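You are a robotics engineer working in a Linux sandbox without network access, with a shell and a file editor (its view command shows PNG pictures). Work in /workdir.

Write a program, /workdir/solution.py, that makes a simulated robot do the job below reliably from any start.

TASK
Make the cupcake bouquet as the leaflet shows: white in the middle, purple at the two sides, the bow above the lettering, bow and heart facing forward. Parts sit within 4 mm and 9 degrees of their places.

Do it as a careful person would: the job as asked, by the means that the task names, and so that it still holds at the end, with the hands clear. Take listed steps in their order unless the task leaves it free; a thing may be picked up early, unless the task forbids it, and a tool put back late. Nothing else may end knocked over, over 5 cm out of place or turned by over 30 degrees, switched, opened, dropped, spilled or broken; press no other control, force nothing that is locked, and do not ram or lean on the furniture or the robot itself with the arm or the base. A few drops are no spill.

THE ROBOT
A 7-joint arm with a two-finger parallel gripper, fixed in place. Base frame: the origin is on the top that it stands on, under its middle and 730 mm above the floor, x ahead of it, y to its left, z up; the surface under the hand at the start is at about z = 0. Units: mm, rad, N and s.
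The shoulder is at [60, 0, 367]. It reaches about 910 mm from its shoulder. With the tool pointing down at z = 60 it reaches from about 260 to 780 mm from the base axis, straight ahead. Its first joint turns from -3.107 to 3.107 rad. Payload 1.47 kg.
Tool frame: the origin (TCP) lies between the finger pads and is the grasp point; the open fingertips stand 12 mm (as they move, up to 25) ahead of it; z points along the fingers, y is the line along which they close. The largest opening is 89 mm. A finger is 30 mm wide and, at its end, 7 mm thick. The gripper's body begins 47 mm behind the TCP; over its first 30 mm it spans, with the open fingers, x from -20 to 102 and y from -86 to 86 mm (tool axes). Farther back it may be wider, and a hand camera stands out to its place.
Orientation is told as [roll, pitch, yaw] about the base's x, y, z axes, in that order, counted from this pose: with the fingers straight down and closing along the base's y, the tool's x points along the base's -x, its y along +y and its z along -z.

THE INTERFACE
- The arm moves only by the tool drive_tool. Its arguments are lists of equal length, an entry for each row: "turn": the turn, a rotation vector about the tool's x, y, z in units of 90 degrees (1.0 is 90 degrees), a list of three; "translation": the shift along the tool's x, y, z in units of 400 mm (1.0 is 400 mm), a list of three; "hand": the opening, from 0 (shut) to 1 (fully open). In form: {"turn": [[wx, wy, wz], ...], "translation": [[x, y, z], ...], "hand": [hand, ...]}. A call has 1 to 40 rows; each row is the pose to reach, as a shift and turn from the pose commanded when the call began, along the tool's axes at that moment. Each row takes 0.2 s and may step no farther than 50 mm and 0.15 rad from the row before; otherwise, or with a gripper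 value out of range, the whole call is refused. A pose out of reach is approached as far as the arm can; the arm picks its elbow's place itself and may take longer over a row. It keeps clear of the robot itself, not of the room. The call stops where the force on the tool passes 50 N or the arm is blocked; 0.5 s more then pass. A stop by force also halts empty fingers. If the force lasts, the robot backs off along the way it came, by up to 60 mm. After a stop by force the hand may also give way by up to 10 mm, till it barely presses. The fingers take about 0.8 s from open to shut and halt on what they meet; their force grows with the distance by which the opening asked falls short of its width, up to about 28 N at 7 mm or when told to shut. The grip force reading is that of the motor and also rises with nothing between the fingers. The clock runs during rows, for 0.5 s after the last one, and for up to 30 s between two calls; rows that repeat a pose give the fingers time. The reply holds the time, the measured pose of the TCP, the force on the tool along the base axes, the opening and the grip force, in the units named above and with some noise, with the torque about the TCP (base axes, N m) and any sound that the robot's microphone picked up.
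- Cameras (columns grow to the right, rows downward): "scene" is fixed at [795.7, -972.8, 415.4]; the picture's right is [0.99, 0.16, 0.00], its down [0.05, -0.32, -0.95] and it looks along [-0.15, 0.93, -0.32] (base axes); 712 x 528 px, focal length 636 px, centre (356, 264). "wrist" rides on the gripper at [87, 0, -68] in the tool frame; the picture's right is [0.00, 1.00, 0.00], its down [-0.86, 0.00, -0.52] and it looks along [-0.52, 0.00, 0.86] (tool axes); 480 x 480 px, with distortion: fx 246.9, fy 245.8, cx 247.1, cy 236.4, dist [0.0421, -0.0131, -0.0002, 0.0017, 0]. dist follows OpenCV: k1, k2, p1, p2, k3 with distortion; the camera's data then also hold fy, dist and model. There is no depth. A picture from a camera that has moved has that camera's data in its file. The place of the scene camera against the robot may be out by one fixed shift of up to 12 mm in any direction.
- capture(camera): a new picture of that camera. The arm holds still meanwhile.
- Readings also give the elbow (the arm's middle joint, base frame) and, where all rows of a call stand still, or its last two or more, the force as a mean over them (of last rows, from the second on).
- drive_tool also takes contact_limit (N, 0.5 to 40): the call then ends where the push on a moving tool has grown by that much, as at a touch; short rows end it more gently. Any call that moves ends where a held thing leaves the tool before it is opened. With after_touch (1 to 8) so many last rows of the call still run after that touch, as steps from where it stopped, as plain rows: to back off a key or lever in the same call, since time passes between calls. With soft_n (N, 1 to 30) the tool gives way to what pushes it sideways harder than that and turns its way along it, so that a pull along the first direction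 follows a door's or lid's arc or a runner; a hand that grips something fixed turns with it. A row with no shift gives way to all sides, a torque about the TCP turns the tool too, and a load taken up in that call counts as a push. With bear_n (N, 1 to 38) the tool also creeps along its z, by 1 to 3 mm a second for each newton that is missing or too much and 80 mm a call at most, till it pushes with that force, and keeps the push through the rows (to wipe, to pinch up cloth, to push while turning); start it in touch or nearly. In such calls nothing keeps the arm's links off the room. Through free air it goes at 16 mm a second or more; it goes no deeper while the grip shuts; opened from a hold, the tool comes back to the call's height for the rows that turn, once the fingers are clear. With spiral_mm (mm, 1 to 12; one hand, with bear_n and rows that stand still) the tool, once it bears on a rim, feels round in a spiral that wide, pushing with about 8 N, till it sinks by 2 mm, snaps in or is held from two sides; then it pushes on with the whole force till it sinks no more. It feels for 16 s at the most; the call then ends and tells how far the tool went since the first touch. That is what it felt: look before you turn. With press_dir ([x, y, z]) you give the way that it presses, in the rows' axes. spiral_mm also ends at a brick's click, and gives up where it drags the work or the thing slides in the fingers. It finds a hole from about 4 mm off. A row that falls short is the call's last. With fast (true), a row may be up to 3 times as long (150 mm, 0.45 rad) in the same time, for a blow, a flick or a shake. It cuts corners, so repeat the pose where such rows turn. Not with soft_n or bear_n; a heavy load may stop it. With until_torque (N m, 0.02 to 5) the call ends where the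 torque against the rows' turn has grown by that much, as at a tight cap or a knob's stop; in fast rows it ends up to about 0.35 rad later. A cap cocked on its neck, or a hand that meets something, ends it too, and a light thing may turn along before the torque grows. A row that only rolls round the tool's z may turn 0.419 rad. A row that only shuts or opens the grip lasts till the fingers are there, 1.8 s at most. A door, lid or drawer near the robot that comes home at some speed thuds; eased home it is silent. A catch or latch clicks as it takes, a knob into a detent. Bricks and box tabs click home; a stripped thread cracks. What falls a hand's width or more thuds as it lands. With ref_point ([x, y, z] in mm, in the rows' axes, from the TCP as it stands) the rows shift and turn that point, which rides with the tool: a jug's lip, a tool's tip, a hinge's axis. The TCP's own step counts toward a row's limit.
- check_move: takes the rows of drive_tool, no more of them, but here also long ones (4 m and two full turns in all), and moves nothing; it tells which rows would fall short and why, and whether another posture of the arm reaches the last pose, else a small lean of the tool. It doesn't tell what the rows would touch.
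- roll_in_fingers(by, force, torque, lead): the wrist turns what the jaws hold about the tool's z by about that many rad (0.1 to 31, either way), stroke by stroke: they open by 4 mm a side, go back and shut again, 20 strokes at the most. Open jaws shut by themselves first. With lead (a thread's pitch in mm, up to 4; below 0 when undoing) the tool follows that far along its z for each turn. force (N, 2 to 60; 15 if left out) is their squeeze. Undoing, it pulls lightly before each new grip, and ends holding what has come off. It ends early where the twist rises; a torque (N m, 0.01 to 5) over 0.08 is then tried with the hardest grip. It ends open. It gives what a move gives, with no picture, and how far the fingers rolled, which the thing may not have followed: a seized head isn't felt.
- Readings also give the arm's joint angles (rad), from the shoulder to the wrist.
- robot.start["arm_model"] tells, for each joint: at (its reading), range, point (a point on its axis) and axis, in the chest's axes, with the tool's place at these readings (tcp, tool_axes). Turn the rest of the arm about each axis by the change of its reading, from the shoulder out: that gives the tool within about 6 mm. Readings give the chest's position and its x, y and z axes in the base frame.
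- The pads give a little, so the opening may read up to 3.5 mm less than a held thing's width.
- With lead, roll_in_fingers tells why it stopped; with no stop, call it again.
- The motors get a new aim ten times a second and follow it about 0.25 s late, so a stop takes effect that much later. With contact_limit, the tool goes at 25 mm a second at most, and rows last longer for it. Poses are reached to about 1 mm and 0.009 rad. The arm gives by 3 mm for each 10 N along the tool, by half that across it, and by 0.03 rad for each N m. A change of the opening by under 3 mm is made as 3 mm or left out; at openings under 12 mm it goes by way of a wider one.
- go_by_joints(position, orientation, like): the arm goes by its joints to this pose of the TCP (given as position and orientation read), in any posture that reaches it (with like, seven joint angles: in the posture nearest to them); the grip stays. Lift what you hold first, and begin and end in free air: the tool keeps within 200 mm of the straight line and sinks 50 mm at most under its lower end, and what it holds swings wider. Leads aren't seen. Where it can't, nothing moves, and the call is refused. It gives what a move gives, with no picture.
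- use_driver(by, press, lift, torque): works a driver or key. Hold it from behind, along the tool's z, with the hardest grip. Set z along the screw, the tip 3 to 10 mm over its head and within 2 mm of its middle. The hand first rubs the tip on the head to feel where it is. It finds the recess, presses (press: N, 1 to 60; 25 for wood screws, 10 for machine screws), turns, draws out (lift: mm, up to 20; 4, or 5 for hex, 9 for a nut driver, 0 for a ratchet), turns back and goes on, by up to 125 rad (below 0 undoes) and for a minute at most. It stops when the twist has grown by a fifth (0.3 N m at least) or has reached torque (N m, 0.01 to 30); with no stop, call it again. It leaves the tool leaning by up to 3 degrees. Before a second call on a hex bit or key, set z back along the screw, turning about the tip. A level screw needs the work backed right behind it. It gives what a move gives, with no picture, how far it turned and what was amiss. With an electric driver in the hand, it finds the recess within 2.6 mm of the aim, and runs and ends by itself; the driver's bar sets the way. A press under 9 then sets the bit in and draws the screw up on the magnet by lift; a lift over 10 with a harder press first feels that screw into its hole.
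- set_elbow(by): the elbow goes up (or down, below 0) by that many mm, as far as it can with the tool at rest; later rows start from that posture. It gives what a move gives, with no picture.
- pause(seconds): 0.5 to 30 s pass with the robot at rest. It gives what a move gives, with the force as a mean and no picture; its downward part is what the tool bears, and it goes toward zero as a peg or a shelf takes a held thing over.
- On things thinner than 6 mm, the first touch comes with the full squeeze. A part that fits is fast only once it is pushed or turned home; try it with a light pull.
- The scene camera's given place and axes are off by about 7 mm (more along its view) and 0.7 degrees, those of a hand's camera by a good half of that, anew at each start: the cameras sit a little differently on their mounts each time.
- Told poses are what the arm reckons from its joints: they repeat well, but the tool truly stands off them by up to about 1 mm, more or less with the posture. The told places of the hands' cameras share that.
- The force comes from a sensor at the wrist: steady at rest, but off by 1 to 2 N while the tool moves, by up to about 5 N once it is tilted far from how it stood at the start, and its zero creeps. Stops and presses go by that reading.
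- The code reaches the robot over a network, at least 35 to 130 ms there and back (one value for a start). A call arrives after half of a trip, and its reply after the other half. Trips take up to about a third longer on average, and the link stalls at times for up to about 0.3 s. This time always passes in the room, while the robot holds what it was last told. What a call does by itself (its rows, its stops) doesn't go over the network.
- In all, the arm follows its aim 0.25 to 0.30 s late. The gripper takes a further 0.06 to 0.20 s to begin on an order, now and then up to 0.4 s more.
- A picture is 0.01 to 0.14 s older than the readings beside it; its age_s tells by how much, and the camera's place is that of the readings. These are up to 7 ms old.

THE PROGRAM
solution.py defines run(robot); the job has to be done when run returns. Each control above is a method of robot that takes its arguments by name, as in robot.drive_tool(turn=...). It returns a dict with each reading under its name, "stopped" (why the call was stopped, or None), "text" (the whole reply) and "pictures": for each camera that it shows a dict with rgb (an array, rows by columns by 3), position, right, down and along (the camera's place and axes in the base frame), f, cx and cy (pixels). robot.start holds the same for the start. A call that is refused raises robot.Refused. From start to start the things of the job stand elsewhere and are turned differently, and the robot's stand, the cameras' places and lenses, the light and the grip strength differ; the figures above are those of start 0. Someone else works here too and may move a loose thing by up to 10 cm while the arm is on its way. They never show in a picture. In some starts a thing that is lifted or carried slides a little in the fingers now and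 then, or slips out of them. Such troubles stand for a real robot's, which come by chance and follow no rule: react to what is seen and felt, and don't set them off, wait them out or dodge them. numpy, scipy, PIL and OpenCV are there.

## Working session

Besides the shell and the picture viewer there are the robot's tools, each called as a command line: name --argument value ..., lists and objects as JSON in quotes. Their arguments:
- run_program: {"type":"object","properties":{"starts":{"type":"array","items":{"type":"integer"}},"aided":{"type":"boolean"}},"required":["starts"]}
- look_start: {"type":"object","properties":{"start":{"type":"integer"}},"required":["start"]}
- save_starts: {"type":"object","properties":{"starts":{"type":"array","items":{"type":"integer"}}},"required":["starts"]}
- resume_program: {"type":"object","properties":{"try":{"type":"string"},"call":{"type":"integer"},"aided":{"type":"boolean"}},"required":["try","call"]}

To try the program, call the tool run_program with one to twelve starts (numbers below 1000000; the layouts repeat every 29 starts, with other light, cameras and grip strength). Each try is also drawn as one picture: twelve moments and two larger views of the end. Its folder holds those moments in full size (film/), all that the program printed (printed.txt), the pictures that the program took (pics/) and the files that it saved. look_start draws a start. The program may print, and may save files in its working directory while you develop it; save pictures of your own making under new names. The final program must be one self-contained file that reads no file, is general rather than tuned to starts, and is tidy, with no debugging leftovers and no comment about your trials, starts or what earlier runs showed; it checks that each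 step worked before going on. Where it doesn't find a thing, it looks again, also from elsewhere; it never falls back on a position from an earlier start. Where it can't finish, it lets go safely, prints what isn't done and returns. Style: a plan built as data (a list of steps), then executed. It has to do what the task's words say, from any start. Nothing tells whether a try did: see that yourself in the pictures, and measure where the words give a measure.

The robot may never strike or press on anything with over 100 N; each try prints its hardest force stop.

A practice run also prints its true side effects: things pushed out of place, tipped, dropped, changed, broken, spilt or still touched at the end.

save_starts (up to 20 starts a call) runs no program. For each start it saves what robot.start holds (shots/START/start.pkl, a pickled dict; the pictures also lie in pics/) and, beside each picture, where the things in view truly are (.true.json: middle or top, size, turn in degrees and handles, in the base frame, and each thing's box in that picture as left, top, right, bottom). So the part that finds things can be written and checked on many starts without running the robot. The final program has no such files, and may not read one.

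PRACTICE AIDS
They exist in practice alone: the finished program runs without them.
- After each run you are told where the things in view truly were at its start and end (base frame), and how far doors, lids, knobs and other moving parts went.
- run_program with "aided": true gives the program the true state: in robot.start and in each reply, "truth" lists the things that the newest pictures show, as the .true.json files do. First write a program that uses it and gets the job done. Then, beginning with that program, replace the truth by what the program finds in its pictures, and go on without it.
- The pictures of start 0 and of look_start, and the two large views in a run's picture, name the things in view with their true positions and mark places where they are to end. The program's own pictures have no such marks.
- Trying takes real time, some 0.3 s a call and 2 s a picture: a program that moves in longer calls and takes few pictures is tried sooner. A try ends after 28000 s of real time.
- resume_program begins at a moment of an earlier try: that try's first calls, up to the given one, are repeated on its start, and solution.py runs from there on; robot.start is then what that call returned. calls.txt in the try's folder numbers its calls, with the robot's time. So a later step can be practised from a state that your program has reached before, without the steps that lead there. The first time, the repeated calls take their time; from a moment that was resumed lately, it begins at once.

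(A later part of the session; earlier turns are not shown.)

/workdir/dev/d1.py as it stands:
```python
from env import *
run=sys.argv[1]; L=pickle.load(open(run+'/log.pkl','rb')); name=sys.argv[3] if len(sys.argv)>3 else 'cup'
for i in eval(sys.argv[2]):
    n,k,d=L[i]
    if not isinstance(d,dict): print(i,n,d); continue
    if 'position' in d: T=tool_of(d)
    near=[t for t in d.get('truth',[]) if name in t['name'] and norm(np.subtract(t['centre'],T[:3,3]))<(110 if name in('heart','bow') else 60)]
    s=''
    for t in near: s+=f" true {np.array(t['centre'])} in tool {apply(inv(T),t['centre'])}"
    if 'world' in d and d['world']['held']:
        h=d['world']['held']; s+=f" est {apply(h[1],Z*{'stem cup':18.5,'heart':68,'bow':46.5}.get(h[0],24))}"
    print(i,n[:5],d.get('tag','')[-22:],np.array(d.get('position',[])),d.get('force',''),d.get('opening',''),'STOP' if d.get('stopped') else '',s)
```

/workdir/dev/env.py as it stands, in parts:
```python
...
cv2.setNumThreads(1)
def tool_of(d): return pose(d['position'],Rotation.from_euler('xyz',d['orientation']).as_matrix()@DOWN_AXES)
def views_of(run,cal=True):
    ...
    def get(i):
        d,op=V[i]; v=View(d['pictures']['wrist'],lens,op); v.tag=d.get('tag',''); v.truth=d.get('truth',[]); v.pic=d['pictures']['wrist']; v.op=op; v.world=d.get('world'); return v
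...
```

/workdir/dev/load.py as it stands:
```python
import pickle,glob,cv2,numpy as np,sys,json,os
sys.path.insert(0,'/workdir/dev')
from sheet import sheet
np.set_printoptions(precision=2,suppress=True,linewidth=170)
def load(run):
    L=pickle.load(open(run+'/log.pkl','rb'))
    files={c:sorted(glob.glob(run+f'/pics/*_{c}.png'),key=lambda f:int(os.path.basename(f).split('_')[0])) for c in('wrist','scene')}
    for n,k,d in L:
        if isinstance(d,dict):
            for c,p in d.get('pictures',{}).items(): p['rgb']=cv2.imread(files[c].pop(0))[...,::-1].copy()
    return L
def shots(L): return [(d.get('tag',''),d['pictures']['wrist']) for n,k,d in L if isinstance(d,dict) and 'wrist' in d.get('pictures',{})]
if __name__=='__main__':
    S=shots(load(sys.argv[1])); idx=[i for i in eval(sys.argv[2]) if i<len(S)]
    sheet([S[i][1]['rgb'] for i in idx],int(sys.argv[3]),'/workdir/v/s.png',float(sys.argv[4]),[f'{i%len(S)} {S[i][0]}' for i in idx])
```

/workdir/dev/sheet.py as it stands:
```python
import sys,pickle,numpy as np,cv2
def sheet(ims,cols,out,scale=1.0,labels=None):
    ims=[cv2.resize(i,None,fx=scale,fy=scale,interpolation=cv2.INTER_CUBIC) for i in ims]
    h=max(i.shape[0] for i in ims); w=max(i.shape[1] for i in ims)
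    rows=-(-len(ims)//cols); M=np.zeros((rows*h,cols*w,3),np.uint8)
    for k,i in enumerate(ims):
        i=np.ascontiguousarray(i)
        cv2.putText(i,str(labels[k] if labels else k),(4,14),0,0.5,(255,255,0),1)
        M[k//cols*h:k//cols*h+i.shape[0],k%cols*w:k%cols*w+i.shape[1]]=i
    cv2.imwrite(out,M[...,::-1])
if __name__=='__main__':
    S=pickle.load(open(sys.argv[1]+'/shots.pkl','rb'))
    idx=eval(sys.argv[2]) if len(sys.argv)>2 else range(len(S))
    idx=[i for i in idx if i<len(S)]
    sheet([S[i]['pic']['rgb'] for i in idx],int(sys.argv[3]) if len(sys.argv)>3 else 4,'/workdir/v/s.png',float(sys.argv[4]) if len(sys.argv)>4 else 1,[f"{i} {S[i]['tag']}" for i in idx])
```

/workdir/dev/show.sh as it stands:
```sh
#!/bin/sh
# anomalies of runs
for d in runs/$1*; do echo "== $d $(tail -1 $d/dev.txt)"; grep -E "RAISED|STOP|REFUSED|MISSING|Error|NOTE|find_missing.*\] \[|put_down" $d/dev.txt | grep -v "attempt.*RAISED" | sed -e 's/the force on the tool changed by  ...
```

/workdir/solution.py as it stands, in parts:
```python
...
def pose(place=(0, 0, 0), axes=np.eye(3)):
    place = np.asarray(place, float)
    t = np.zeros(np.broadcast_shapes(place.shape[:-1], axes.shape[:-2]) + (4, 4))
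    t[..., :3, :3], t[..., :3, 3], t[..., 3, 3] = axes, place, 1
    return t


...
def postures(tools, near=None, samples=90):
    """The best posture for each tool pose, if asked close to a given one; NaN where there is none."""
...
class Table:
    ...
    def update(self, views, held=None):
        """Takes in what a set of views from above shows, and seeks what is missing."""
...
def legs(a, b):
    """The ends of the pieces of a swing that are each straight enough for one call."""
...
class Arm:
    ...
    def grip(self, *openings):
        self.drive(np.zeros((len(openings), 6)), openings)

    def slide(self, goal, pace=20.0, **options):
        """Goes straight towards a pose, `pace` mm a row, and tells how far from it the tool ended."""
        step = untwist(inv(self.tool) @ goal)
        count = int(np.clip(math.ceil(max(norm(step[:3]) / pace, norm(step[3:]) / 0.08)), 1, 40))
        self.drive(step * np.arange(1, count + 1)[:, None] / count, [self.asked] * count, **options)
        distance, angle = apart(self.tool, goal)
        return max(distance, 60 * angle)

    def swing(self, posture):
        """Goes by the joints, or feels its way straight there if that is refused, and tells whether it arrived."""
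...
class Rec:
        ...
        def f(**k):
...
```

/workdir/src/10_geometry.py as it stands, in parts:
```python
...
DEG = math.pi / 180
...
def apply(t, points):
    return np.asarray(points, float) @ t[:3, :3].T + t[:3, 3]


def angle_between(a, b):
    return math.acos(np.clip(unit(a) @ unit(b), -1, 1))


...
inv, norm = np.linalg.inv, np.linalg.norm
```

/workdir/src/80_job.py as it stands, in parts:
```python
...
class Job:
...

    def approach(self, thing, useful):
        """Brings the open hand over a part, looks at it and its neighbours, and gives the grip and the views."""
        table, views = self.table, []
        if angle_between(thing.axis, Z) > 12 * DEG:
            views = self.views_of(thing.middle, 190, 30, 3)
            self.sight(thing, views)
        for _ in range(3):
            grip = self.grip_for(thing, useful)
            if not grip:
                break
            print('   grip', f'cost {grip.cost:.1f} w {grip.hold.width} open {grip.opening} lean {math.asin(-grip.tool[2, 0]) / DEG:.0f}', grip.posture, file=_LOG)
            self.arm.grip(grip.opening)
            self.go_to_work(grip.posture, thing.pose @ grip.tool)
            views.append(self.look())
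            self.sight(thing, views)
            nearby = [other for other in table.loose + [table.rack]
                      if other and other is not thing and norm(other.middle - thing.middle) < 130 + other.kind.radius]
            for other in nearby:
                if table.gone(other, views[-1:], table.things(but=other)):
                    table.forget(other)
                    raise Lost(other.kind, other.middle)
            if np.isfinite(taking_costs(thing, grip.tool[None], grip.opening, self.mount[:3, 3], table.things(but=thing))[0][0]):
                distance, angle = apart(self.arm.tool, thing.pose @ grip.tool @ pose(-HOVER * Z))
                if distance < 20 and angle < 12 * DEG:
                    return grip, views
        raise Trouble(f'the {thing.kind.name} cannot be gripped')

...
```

```bash
cd /workdir && cat > dev/g1.py <<'E'
from env import *
# per cupcake grip: opening, grip force, true position in tool over the carry
for run in sorted(glob.glob('runs/'+sys.argv[1]+'*')):
    L=pickle.load(open(run+'/log.pkl','rb')); print(run); on=False; line=''
    for i,(n,k,d) in enumerate(L):
        if not isinstance(d,dict) or 'position' not in d: continue
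        tag=d.get('tag',''); T=tool_of(d)
        near=[t for t in d.get('truth',[]) if sys.argv[2] in t['name'] and norm(np.subtract(t['centre'],T[:3,3]))<(75 if 'pick' in t['name'] else 45)]
        if tag.endswith('close_on/grip') and not on and near: on=True; line=f"{i} lean{angle_between(T[:3,2],-Z)/DEG:.0f} t{near[0]['tilt']}:"; last=None
        if on:
            p=apply(inv(T),min(near,key=lambda t:norm(np.subtract(t['centre'],T[:3,3])))['centre']) if near else None
            if last is None or p is None or norm(p-last)>1.6 or d.get('stopped') or tag.endswith('release/grip'):
                line+=f" |{tag.split('/')[-2][:4]}{'!' if d.get('stopped') else ''} {d['opening']} {d['grip_force']}N "+(f"{p[0]:.0f},{p[2]:.0f}" if near else '-'); last=p if near else last
            if tag.endswith('release/grip') or 'recover' in tag or 'approach' in tag: on=False; print(line[:250])
E
python3 dev/g1.py 017 cake;  dev/show.sh 017 150 200 | sed -n '26,60p' | grep -v "held thing left\|REFUSED"
```

```text
runs/017_start11
222 lean14 t9: |clos! 43.6 1.5N -1,19 |clos! 42.9 2.6N -1,18 |rele 57.1 0.0N 0,21
246 lean15 t0: |clos 42.2 3.1N 1,21 |rele 56.8 0.0N -3,23
267 lean0 t0: |clos 40.9 18.9N 3,21 |with! 42.9 1.9N 2,25 |rele 57.1 0.0N 4,26
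288 lean15 t0: |clos! 45.9 6.5N 2,20 |clos! 46.9 8.7N 2,20 |with! 41.9 0.2N - |<gen 41.9 0.0N -
309 lean15 t0: |clos! 42.9 1.6N 3,18 |rele 56.8 0.1N 2,20
332 lean15 t0: |clos! 43.6 0.4N 2,20 |clos! 51.5 0.1N 2,20 |with 42.2 2.0N 2,21 |inse 42.2 1.4N 0,17 |rele 57.1 0.1N -
360 lean30 t0: |clos 41.6 16.9N 4,17 |with! 45.9 10.3N 10,28
runs/017_start20
176 lean0 t0: |clos 42.4 2.7N 1,21 |rele 56.8 0.1N -1,22
228 lean0 t0: |clos! 43.6 6.0N 3,18 |rele 56.4 0.0N 0,19
248 lean15 t0: |clos 42.4 11.1N 2,19 |with! 42.8 4.9N 5,29 |with! 42.0 0.1N - |with 42.0 0.0N - |<gen 42.0 0.0N -
266 lean15 t0: |clos! 46.0 7.6N 3,17 |inse 43.2 2.1N 2,18 |rele 56.4 0.1N -4,19
288 lean0 t0: |clos! 44.8 7.1N 0,20 |clos! 44.8 4.8N 0,20 |rele 56.4 0.1N -1,24
314 lean16 t11: |clos 42.4 10.3N 1,20 |with! 43.6 0.2N - |with 43.6 0.0N - |<gen 43.2 0.0N -
331 lean10 t7: |clos 42.4 3.7N 1,19
385 lean15 t0: |clos! 45.2 9.4N 2,20 |with! 41.6 0.1N - |<gen 41.6 0.0N -
432 lean15 t0: |clos! 44.0 3.7N 2,17 |rele 56.8 0.2N -1,21
452 lean15 t0: |clos 42.8 3.9N 3,19
   held 0.54 42.2 [-2.09 -0.08  3.92] [ 0.06 -1.88 -0.05] NOTE
   held 0.65 42.2 [-8.3   0.56  5.56] [ 0.36 -5.68 -0.11] NOTE
   seat pink cupcake front left 1 score 0.00 off 0.0 tilt 0.0 [-0.  0.  0.] NOTE
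   seat pink cupcake front left 3 score 0.00 off 0.0 tilt 0.0 [-0.  0.  0.] NOTE
   held 0.61 43.2 [ 6.    0.01 11.86] [ 0.15 -1.06  0.05] NOTE
c365 p118 locate_seat [pink cupcake@front right [V]] RAISED Lost('the pot is not where it was')
c365 p118 insert [pink cupcake@front right] RAISED Lost('the pot is not where it was')
c383 p127 inspect_pot [] RAISED Trouble('the pot was not found')
c385 p128 locate_seat [pink cupcake@front right [V]] RAISED Lost('the pot is not where it was')
c385 p128 insert [pink cupcake@front right] RAISED Lost('the pot is not where it was')
c403 p137 inspect_pot [] RAISED Trouble('the pot was not found')
c405 p138 locate_seat [pink cupcake@front right [V]] RAISED Lost('the pot is not where it was')
c405 p138 insert [pink cupcake@front right] RAISED Lost('the pot is not where it was')
c423 p147 inspect_pot [] RAISED Trouble('the pot was not found')
c429 p148 put_down [] -> None (0.3s)
Stopped because the pot was not found. Not done: pink cupcake (front right), white cupcake (middle), heart (back), bow (front).
== runs/017_start20 real 543 cpu 63 calls 506 pics 180
   MISSING ['purple cupcake']
c221 p79 take [<purple cupcake [ 123.6 -492.3   26.5] t0.1> [[[48 0 29 [12 8] [52 48.50 45.20 42]] A [9.53 5.24 5.14 4.05 5.39 9.75]]]] RAISED Trouble
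c252 p88 measure_held [] RAISED Lost('the pink cupcake is not where it was')
c252 p88 take [<pink cupcake [ 193.  -256.    29.9] t0.1> [[[48 0 29 [12 8] [52 48.50 45.20 42]] A [9.72 5.41 5.16 9.5 ]]]] RAISED Lost('the pink cupc
   held 0.67 42.8 [-3.43  0.56  3.37] [ 0.54 -4.88  0.15] NOTE
   seat pink cupcake back right 1 score 0.64 off 4.7 tilt 3.5 [ 0.55 -4.34  1.57] NOTE
   seat pink cupcake back right 3 score 0.64 off 4.2 tilt 4.4 [ 0.63 -4.11  0.71] NOTE
c317 p109 measure_held [] RAISED Lost('the pink cupcake is not where it was')
```

```bash
cd /workdir && python3 dev/d1.py runs/017_start11 "list(range(219,236))+list(range(330,348))" cake | cut -c1-170; sed -n 1,67p dev/e5.py | grep -n -i "hand\|grip" | head -20
```

```text
219 drive ch/take/close_on/slide [ 234.9 -316.3   44.4] [-0.3, 0.1, 0.2] 63.7   true [ 230. -316.   26.] in tool [ 0.11  2.4  18.89]
220 captu pt/fetch/take/close_on []     true [ 230. -316.   26.] in tool [ 0.11  2.4  18.89]
221 drive ch/take/close_on/slide [ 234.6 -318.1   44.2] [-0.4, -0.1, 0.1] 63.7   true [ 230. -316.   26.] in tool [-0.64  0.28 18.88]
222 drive tch/take/close_on/grip [ 234.8 -318.2   44.1] [-0.4, -0.3, 0.2] 43.6 STOP  true [ 230. -316.   26.] in tool [-0.84  0.27 18.83]
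223 drive tch/take/close_on/grip [ 234.9 -318.2   43.9] [-0.4, -0.2, 0.0] 42.9 STOP  true [ 230. -316.   27.] in tool [-1.22  0.29 17.69]
224 drive ch/take/withdraw/slide [ 235.  -318.    94.7] [-0.6, -0.3, -0.2] 42.2   true [ 230. -316.   77.] in tool [-1.08  0.53 18.46]
225 captu etch/take/measure_held []     true [ 230. -316.   77.] in tool [-1.08  0.53 18.46] est [-0.76  0.   19.59]
226 go_by travel/<genexpr>/swing [526.3   5.6 267.1] [-0.2, 0.1, 0.0] 42.2   true [521.   0. 250.] in tool [-0.54  0.09 18.75]
227 go_by travel/<genexpr>/swing [525.5   5.5 206.4] [-0.4, -0.1, -0.6] 42.2   true [520.   0. 190.] in tool [-0.83 -0.02 18.13]
228 captu pt/insert/measure_held []     true [521.   0. 191.] in tool [-0.39  0.61 16.95] est [-1.68  0.08 19.98]
229 drive e/attempt/insert/slide [513.4  -8.1 166.1] [-0.1, -0.3, -0.2] 42.2   true [508. -14. 149.] in tool [-0.64  0.38 18.86]
230 captu pt/insert/measure_held []     true [508. -14. 149.] in tool [-0.64  0.38 18.86] est [-1.49  0.12 19.91]
231 drive e/attempt/insert/slide [510.2 -10.1 158.3] [-0.5, 0.0, -0.6] 42.2   true [505. -16. 142.] in tool [-0.95  0.38 18.07]
232 drive e/attempt/insert/slide [506.6 -15.6 143.4] [-0.6, -0.1, 0.3] 42.2   true [501. -21. 127.] in tool [-0.96 -0.19 18.13]
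233 drive pt/insert/release/grip [506.7 -15.5 143.4] [-0.4, 0.0, 0.4] 57.1   true [501. -20. 124.] in tool [ 0.43 -1.34 20.67]
234 drive /insert/withdraw/slide [525.9   4.6 206.3] [-0.5, -0.1, -0.1] 57.1  
235 captu execute/attempt []    
330 captu pt/fetch/take/close_on []    
331 drive ch/take/close_on/slide [ 135.  -233.8   48.3] [-0.5, -0.1, -0.2] 63.7   true [ 138. -232.   28.] in tool [ 1.9  -0.38 20.51]
332 drive tch/take/close_on/grip [ 134.9 -233.5   48. ] [-0.3, -0.2, 0.3] 43.6 STOP  true [ 138. -232.   28.] in tool [ 1.92 -0.68 20.19]
333 drive tch/take/close_on/grip [ 134.9 -233.4   48.1] [-0.5, -0.2, 0.1] 51.5 STOP  true [ 138. -232.   28.] in tool [ 2.   -0.8  20.27]
334 drive ch/take/withdraw/slide [ 134.8 -232.6   98.1] [-0.1, -0.4, -0.4] 42.2   true [ 137. -230.   77.] in tool [ 2.25  0.7  21.24]
335 captu etch/take/measure_held []     true [ 137. -231.   77.] in tool [ 2.84 -0.1  21.08] est [ 1.13  0.   20.71]
336 go_by travel/<genexpr>/swing [599.6  -8.1 523.3] [-0.2, -0.2, 0.1] 42.2   true [611. -15. 507.] in tool [ 1.83  0.74 20.96]
337 go_by travel/<genexpr>/swing [419.4  30.7 212.4] [-0.4, -0.3, -0.2] 42.2   true [420.  24. 192.] in tool [ 2.32 -0.16 21.35]
338 captu pt/insert/measure_held []     true [420.  24. 193.] in tool [ 2.46  0.05 20.39] est [-1.08 -0.09 24.67]
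339 drive e/attempt/insert/slide [429.2   9.4 179.3] [-0.3, -0.5, -0.5] 42.2   true [431.   2. 160.] in tool [ 2.03 -0.27 20.65]
340 captu pt/insert/measure_held []     true [431.   2. 160.] in tool [ 2.03 -0.27 20.65] est [-9.77  0.45 30.29]
341 drive e/attempt/insert/slide [431.2   7.5 171.7] [-0.1, -0.3, -0.3] 42.2   true [433.   0. 152.] in tool [ 2.01 -0.27 21.06]
342 drive e/attempt/insert/slide [431.7   0.4 155.7] [-0.9, 0.1, 0.6] 42.2   true [432.  -5. 140.] in tool [ 0.42  0.2  16.6 ]
343 drive pt/insert/release/grip [431.7   0.4 155.7] [-0.3, -0.4, -0.2] 57.1  
344 drive /insert/withdraw/slide [424.7  25.8 215.5] [-0.1, -0.5, -0.2] 57.1  
345 captu execute/attempt []    
346 go_by travel/<genexpr>/swing [426.7  -0.7 224.4] [-0.4, -0.2, -0.8] 57.1  
347 captu pt/check_seat/views_of []    
38:    H=hand_balls(89)
58:    r.drive_tool(turn=[[0,0,0]],translation=[[0,0,0]],hand=[64/89])
```

```bash
cd /workdir && cat > dev/x1.py <<'E'

np.set_printoptions(precision=1,suppress=True,linewidth=170)
def run(robot):
    out=open('dev.txt','w',buffering=1); arm=Arm(robot); last={}; n0=arm.note
    def note(r): last.update(r); n0(r)
    arm.note=note; arm.asked=64; T0=arm.tool
    def st(): return f"{last['opening']}/{last['grip_force']}{'!' if last['stopped'] else ''}"
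    for seq in ([(52,),(49,),(46,),(43,)],[(52,),(42,)],[(52,48.5,45.2,42)],[(42,)],[(52,),(44,)],[(52,),(40,)]):
        line=''
        for rows in seq: t=last.get('time_s',0); arm.grip(*rows); line+=f" {rows}: {st()} ({last['time_s']-t:.1f}s)"
        line+=' ...'
        for k in range(6): arm.note(robot.pause(seconds=0.5)); line+=' '+st()
        line+=' ...'
        for k in range(4): arm.grip(arm.asked); line+=' '+st()
        print(line,file=out); robot.capture(camera='wrist')
        arm.grip(60); robot.pause(seconds=2)
E
cat src/*.py dev/x1.py > solution.py
```

```text
(no output)
```

resume_program --try "017_start11" --call 221 --aided true

```text
start 11: the program ran to its end; ended at 422 s after 90 calls; force stops 0; side effects: cb cake2 broken; picture: runs/018_start11/film.png
truly, at the start (base frame, mm): bouquet pot middle [442.0, -74.0, 59.0], turned -135.0 degrees; green stem cup middle [726.0, 307.0, 15.0], turned 149.0 degrees; green stem cup middle [475.0, 322.0, 19.0], turned 139.0 degrees; green stem cup middle [721.0, 113.0, 29.0], turned -133.0 degrees; green stem cup middle [396.0, 229.0, 19.0], turned -72.0 degrees; green stem cup middle [265.0, 89.0, 19.0], turned -51.0 degrees; green stem cup middle [638.0, -21.0, 20.0], turned 138.0 degrees; green stem cup middle [645.0, 111.0, 24.0], turned 20.0 degrees; white rose cupcake middle [175.0, -172.0, 28.0], turned 148.0 degrees; purple rose cupcake middle [230.0, -316.0, 26.0], turned -115.0 degrees; pink rose cupcake middle [211.0, -112.0, 28.0], turned -118.0 degrees; pink rose cupcake middle [101.0, -291.0, 28.0], turned -71.0 degrees; purple rose cupcake middle [292.0, -127.0, 28.0], turned -23.0 degrees; pink rose cupcake middle [138.0, -232.0, 28.0], turned 23.0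 degrees; pink rose cupcake middle [417.0, -243.0, 24.0], turned -7.0 degrees; pink bow pick middle [769.0, 164.0, 55.0], turned -133.0 degrees
truly, at the end (base frame, mm): bouquet pot middle [443.0, -75.0, 59.0], turned -135.0 degrees; green stem cup middle [381.0, -60.0, 99.0], turned 162.0 degrees; green stem cup middle [398.0, -124.0, 99.0], turned 83.0 degrees; green stem cup middle [462.0, -140.0, 99.0], turned -148.0 degrees; green stem cup middle [509.0, -93.0, 99.0], turned -96.0 degrees; green stem cup middle [491.0, -30.0, 99.0], turned -96.0 degrees; green stem cup middle [428.0, -13.0, 99.0], turned -24.0 degrees; green stem cup middle [445.0, -77.0, 117.0], turned 87.0 degrees; white rose cupcake middle [174.0, -172.0, 28.0], turned 148.0 degrees; purple rose cupcake middle [230.0, -316.0, 26.0], turned -115.0 degrees; pink rose cupcake middle [211.0, -112.0, 28.0], turned -118.0 degrees; pink rose cupcake middle [101.0, -291.0, 28.0], turned -71.0 degrees; purple rose cupcake middle [292.0, -127.0, 28.0], turned -24.0 degrees; pink rose cupcake middle [138.0, -231.0, 28.0], turned 23.0 degrees; pink bow pick middle [768.0, 163.0, 55.0], turned -132.0 degrees; red heart pick middle [818.0, 218.0, 76.0], turned -132.0 degrees
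```

```bash
cd /workdir && cat runs/018*/dev.txt
```

```text
 (52,): 51.5/0.1 (321.2s) (49,): 48.8/0.5 (1.4s) (46,): 45.5/2.1 (1.9s) (43,): 45.5/5.2! (1.6s) ... 43.6/2.2 43.6/1.7 43.6/2.6 43.6/2.4 43.6/2.5 43.6/2.3 ... 43.6/2.5 43.6/2.6 43.6/2.1 43.6/1.9
 (52,): 52.1/0.2 (3.7s) (42,): 43.6/2.3 (1.0s) ... 43.6/2.5 43.2/2.8 43.2/2.2 43.2/2.3 43.2/2.5 43.2/2.3 ... 43.2/2.4 43.2/2.1 43.2/2.5 43.2/2.2
 (52, 48.5, 45.2, 42): 42.2/3.0 (4.5s) ... 42.2/3.2 42.2/2.8 42.2/3.0 42.2/3.3 42.2/3.0 42.2/3.1 ... 42.2/3.0 42.2/3.3 42.2/3.8 42.2/3.3
 (42,): 43.2/3.0 (4.3s) ... 43.2/2.3 43.2/3.0 43.2/3.2 43.2/2.5 43.2/2.8 43.2/2.5 ... 43.2/2.3 43.2/2.1 43.2/2.3 43.2/2.2
 (52,): 51.5/0.1 (3.7s) (44,): 44.9/2.0 (1.1s) ... 44.9/2.0 44.9/1.9 44.9/1.3 44.9/1.4 44.9/1.4 44.9/1.4 ... 44.9/1.8 44.9/1.7 44.9/1.5 44.9/1.5
 (52,): 52.5/0.1 (3.7s) (40,): 41.9/5.4! (2.0s) ... 40.9/2.3 40.9/2.4 40.9/2.1 40.9/2.2 40.9/2.1 40.9/2.6 ... 40.9/2.1 40.9/2.4 40.9/2.5 40.9/2.8
```

```bash
cd /workdir && printf 'def run(robot):\n    robot.pause(seconds=0.5)\n' > solution.py; cat > dev/x2.py <<'E'
from load import *
fs=sorted(glob.glob(sys.argv[1]+'/pics/*wrist.png'))[-6:]
sheet([cv2.imread(f)[200:360,160:340,::-1] for f in fs],6,'v/s.png',1.3,[f[-14:] for f in fs])
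E
python3 dev/x2.py runs/018_start11
```

```text
(no output)
```

resume_program --try "017_start11" --call 221

```text
start 11: the program ran to its end; ended at 321 s after 1 calls; force stops 0; side effects: none; picture: runs/019_start11/film.png
truly, at the start (base frame, mm): bouquet pot middle [442.0, -74.0, 59.0], turned -135.0 degrees; green stem cup middle [726.0, 307.0, 15.0], turned 149.0 degrees; green stem cup middle [475.0, 322.0, 19.0], turned 139.0 degrees; green stem cup middle [721.0, 113.0, 29.0], turned -133.0 degrees; green stem cup middle [396.0, 229.0, 19.0], turned -72.0 degrees; green stem cup middle [265.0, 89.0, 19.0], turned -51.0 degrees; green stem cup middle [638.0, -21.0, 20.0], turned 138.0 degrees; green stem cup middle [645.0, 111.0, 24.0], turned 20.0 degrees; white rose cupcake middle [175.0, -172.0, 28.0], turned 148.0 degrees; purple rose cupcake middle [230.0, -316.0, 26.0], turned -115.0 degrees; pink rose cupcake middle [211.0, -112.0, 28.0], turned -118.0 degrees; pink rose cupcake middle [101.0, -291.0, 28.0], turned -71.0 degrees; purple rose cupcake middle [292.0, -127.0, 28.0], turned -23.0 degrees; pink rose cupcake middle [138.0, -232.0, 28.0], turned 23.0 degrees; pink rose cupcake middle [417.0, -243.0, 24.0], turned -7.0 degrees; pink bow pick middle [769.0, 164.0, 55.0], turned -133.0 degrees
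truly, at the end (base frame, mm): bouquet pot middle [443.0, -75.0, 59.0], turned -135.0 degrees; green stem cup middle [381.0, -60.0, 99.0], turned 162.0 degrees; green stem cup middle [398.0, -124.0, 99.0], turned 83.0 degrees; green stem cup middle [462.0, -140.0, 99.0], turned -148.0 degrees; green stem cup middle [509.0, -93.0, 99.0], turned -96.0 degrees; green stem cup middle [491.0, -30.0, 99.0], turned -96.0 degrees; green stem cup middle [428.0, -13.0, 99.0], turned -24.0 degrees; green stem cup middle [445.0, -77.0, 117.0], turned 87.0 degrees; white rose cupcake middle [175.0, -172.0, 28.0], turned 148.0 degrees; purple rose cupcake middle [230.0, -316.0, 26.0], turned -115.0 degrees; pink rose cupcake middle [211.0, -112.0, 28.0], turned -118.0 degrees; pink rose cupcake middle [101.0, -291.0, 28.0], turned -71.0 degrees; purple rose cupcake middle [292.0, -127.0, 28.0], turned -23.0 degrees; pink rose cupcake middle [138.0, -232.0, 28.0], turned 23.0 degrees; pink bow pick middle [768.0, 163.0, 55.0], turned -132.0 degrees; red heart pick middle [818.0, 218.0, 76.0], turned -132.0 degrees
```

View /workdir/v/s.png

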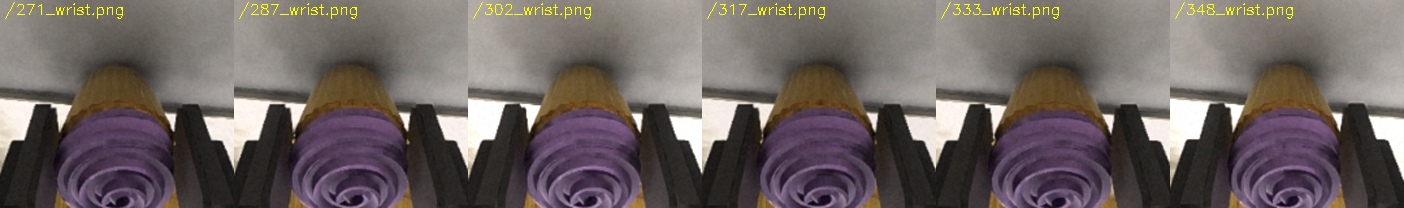

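```bash
cd /workdir && cat > dev/mkx.py <<'E'
from env import *
L=pickle.load(open('runs/017_start11/log.pkl','rb'))
G=[(tool_of(L[i][2]).tolist(),L[i][2]['joint angles']) for i in (222,246,267,288,309,332,360)]
body=open(sys.argv[1]).read()
open('solution.py','w').write(''.join(open(f).read() for f in sorted(glob.glob('src/*.py')))+f'''
np.set_printoptions(precision=1,suppress=True,linewidth=170)
GR={G}
def run(robot):
    global out,arm,last,st,R
    R=robot
    out=open('dev.txt','w',buffering=1); arm=Arm(robot); last={{}}; n0=arm.note
    def note(r): last.update(r); n0(r)
    arm.note=note; arm.asked=64
    def st(): return f"{{last['opening']}}/{{last['grip_force']}}{{'!' if last['stopped'] else ''}}"
    for k,(T,q) in enumerate(GR):
        T=np.array(T); q=np.array(q)
        if k:
            for e in legs(arm.joints,postures([T@pose(-90*Z)],near=q)[0]): arm.swing(e)
            arm.slide(T,pace=10)
        test(k,T)
        arm.grip(64); arm.slide(T@pose(-90*Z)); arm.slide(pose(Z*110)@arm.tool)
'''+body)
E
cat > dev/x3.py <<'E'
def test(k,T):
    for seq in ([(52,48.5,45.2,42)],)*2:
        line=f'{k}'
        for rows in seq: arm.grip(*rows); line+=f" {st()}"
        line+=' ...'
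        for j in range(7): arm.note(R.pause(seconds=0.5)); line+=' '+st()
        print(line,file=out)
        arm.grip(60); R.pause(seconds=1)
E
python3 dev/mkx.py dev/x3.py
```

```text
(no output)
```

resume_program --try "017_start11" --call 221

```text
start 11: the program ran to its end; ended at 564 s after 173 calls; force stops 0; side effects: cb cake2 broken; picture: runs/020_start11/film.png
truly, at the start (base frame, mm): bouquet pot middle [442.0, -74.0, 59.0], turned -135.0 degrees; green stem cup middle [726.0, 307.0, 15.0], turned 149.0 degrees; green stem cup middle [475.0, 322.0, 19.0], turned 139.0 degrees; green stem cup middle [721.0, 113.0, 29.0], turned -133.0 degrees; green stem cup middle [396.0, 229.0, 19.0], turned -72.0 degrees; green stem cup middle [265.0, 89.0, 19.0], turned -51.0 degrees; green stem cup middle [638.0, -21.0, 20.0], turned 138.0 degrees; green stem cup middle [645.0, 111.0, 24.0], turned 20.0 degrees; white rose cupcake middle [175.0, -172.0, 28.0], turned 148.0 degrees; purple rose cupcake middle [230.0, -316.0, 26.0], turned -115.0 degrees; pink rose cupcake middle [211.0, -112.0, 28.0], turned -118.0 degrees; pink rose cupcake middle [101.0, -291.0, 28.0], turned -71.0 degrees; purple rose cupcake middle [292.0, -127.0, 28.0], turned -23.0 degrees; pink rose cupcake middle [138.0, -232.0, 28.0], turned 23.0 degrees; pink rose cupcake middle [417.0, -243.0, 24.0], turned -7.0 degrees; pink bow pick middle [769.0, 164.0, 55.0], turned -133.0 degrees
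truly, at the end (base frame, mm): bouquet pot middle [443.0, -75.0, 59.0], turned -135.0 degrees; green stem cup middle [381.0, -60.0, 99.0], turned 162.0 degrees; green stem cup middle [398.0, -124.0, 99.0], turned 83.0 degrees; green stem cup middle [462.0, -140.0, 99.0], turned -148.0 degrees; green stem cup middle [509.0, -93.0, 99.0], turned -96.0 degrees; green stem cup middle [491.0, -30.0, 99.0], turned -96.0 degrees; green stem cup middle [428.0, -13.0, 99.0], turned -24.0 degrees; green stem cup middle [445.0, -77.0, 117.0], turned 87.0 degrees; white rose cupcake middle [175.0, -172.0, 28.0], turned 148.0 degrees; purple rose cupcake middle [231.0, -316.0, 26.0], turned -115.0 degrees; pink rose cupcake middle [212.0, -112.0, 28.0], turned -118.0 degrees; pink rose cupcake middle [113.0, -293.0, 28.0], turned -74.0 degrees; purple rose cupcake middle [292.0, -127.0, 28.0], turned -25.0 degrees; pink rose cupcake middle [138.0, -230.0, 28.0], turned 22.0 degrees; pink bow pick middle [768.0, 163.0, 55.0], turned -132.0 degrees; red heart pick middle [818.0, 218.0, 76.0], turned -132.0 degrees
```

```bash
cd /workdir && cat runs/020*/dev.txt
```

```text
0 43.6/1.2! ... 51.5/0.8 42.2/1.4 42.2/1.6 42.2/1.1 42.2/1.6 42.2/1.8 42.2/2.2
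0 42.2/1.0! ... 42.2/1.2 42.2/1.5 42.2/1.6 42.2/1.9 42.2/1.0 42.2/1.4 42.2/1.4
1 43.2/6.2! ... 43.2/1.2 43.2/1.7 43.2/1.1 43.2/1.7 43.2/1.8 43.2/1.6 43.2/1.9
1 43.2/6.7! ... 42.9/4.4 41.9/1.9 41.9/1.6 41.9/1.9 41.9/2.6 41.9/1.9 41.9/1.9
2 40.3/19.3 ... 42.9/1.6 42.9/1.1 42.9/1.4 42.9/1.2 42.9/1.7 42.9/1.6 42.9/1.4
2 40.9/16.1 ... 38.3/14.5 42.9/1.7 42.9/1.1 42.9/1.8 42.9/1.2 42.9/0.9 42.9/1.2
3 41.9/15.7 ... 43.2/1.2 43.2/2.1 43.2/1.5 43.2/1.7 43.2/1.7 43.2/1.6 43.2/1.9
3 42.2/2.9 ... 41.9/2.5 41.9/2.4 41.9/1.7 41.9/2.5 41.9/2.9 41.9/2.7 41.9/3.0
4 44.9/2.0! ... 52.1/0.1 42.9/1.6 42.9/1.6 42.9/1.6 42.9/1.6 42.9/1.6 42.9/1.7
4 43.2/5.5! ... 42.9/1.2 42.9/1.5 42.9/0.9 42.9/1.2 42.9/1.5 42.9/1.4 42.9/1.2
5 43.6/1.4! ... 38.3/0.1 37.6/14.5 39.3/18.7 42.9/2.3 42.9/1.8 42.9/2.0 42.9/1.6
5 42.9/0.9! ... 42.9/1.2 42.9/1.1 42.9/1.2 42.9/1.7 42.9/1.6 42.9/0.7 42.9/1.5
6 43.9/5.4! ... 42.9/3.1 42.9/2.0 42.9/2.8 42.9/3.3 42.9/2.7 42.9/2.3 42.9/3.2
6 39.3/15.8 ... 42.9/6.4 41.9/7.3 43.6/4.2 42.9/1.4 42.9/2.2 42.9/2.5 42.9/2.7
```

```bash
cd /workdir; ls; wc -l src/*; cat dev/build.sh dev/mkx.py dev/x3.py
```

```text
dev
mont.py
pics
runs
shots
solution.py
src
start0
v
   91 src/10_geometry.py
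  103 src/20_kinematics.py
  139 src/30_shapes.py
  291 src/40_vision.py
  165 src/50_search.py
  108 src/55_plan.py
  135 src/60_arm.py
  114 src/70_grips.py
  443 src/80_job.py
 1589 total
#!/bin/sh
cd /workdir
if [ "$1" = final ]; then cat src/*.py | grep -v 'file=_LOG' > solution.py; else cat src/*.py dev/wrap.py > solution.py; fi
python3 -m py_compile solution.py && rm -rf __pycache__; wc -l solution.py
from env import *
L=pickle.load(open('runs/017_start11/log.pkl','rb'))
G=[(tool_of(L[i][2]).tolist(),L[i][2]['joint angles']) for i in (222,246,267,288,309,332,360)]
body=open(sys.argv[1]).read()
open('solution.py','w').write(''.join(open(f).read() for f in sorted(glob.glob('src/*.py')))+f'''
np.set_printoptions(precision=1,suppress=True,linewidth=170)
GR={G}
def run(robot):
    global out,arm,last,st,R
    R=robot
    out=open('dev.txt','w',buffering=1); arm=Arm(robot); last={{}}; n0=arm.note
    def note(r): last.update(r); n0(r)
    arm.note=note; arm.asked=64
    def st(): return f"{{last['opening']}}/{{last['grip_force']}}{{'!' if last['stopped'] else ''}}"
    for k,(T,q) in enumerate(GR):
        T=np.array(T); q=np.array(q)
        if k:
            for e in legs(arm.joints,postures([T@pose(-90*Z)],near=q)[0]): arm.swing(e)
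            arm.slide(T,pace=10)
        test(k,T)
        arm.grip(64); arm.slide(T@pose(-90*Z)); arm.slide(pose(Z*110)@arm.tool)
'''+body)
def test(k,T):
    for seq in ([(52,48.5,45.2,42)],)*2:
        line=f'{k}'
        for rows in seq: arm.grip(*rows); line+=f" {st()}"
        line+=' ...'
        for j in range(7): arm.note(R.pause(seconds=0.5)); line+=' '+st()
        print(line,file=out)
        arm.grip(60); R.pause(seconds=1)
```

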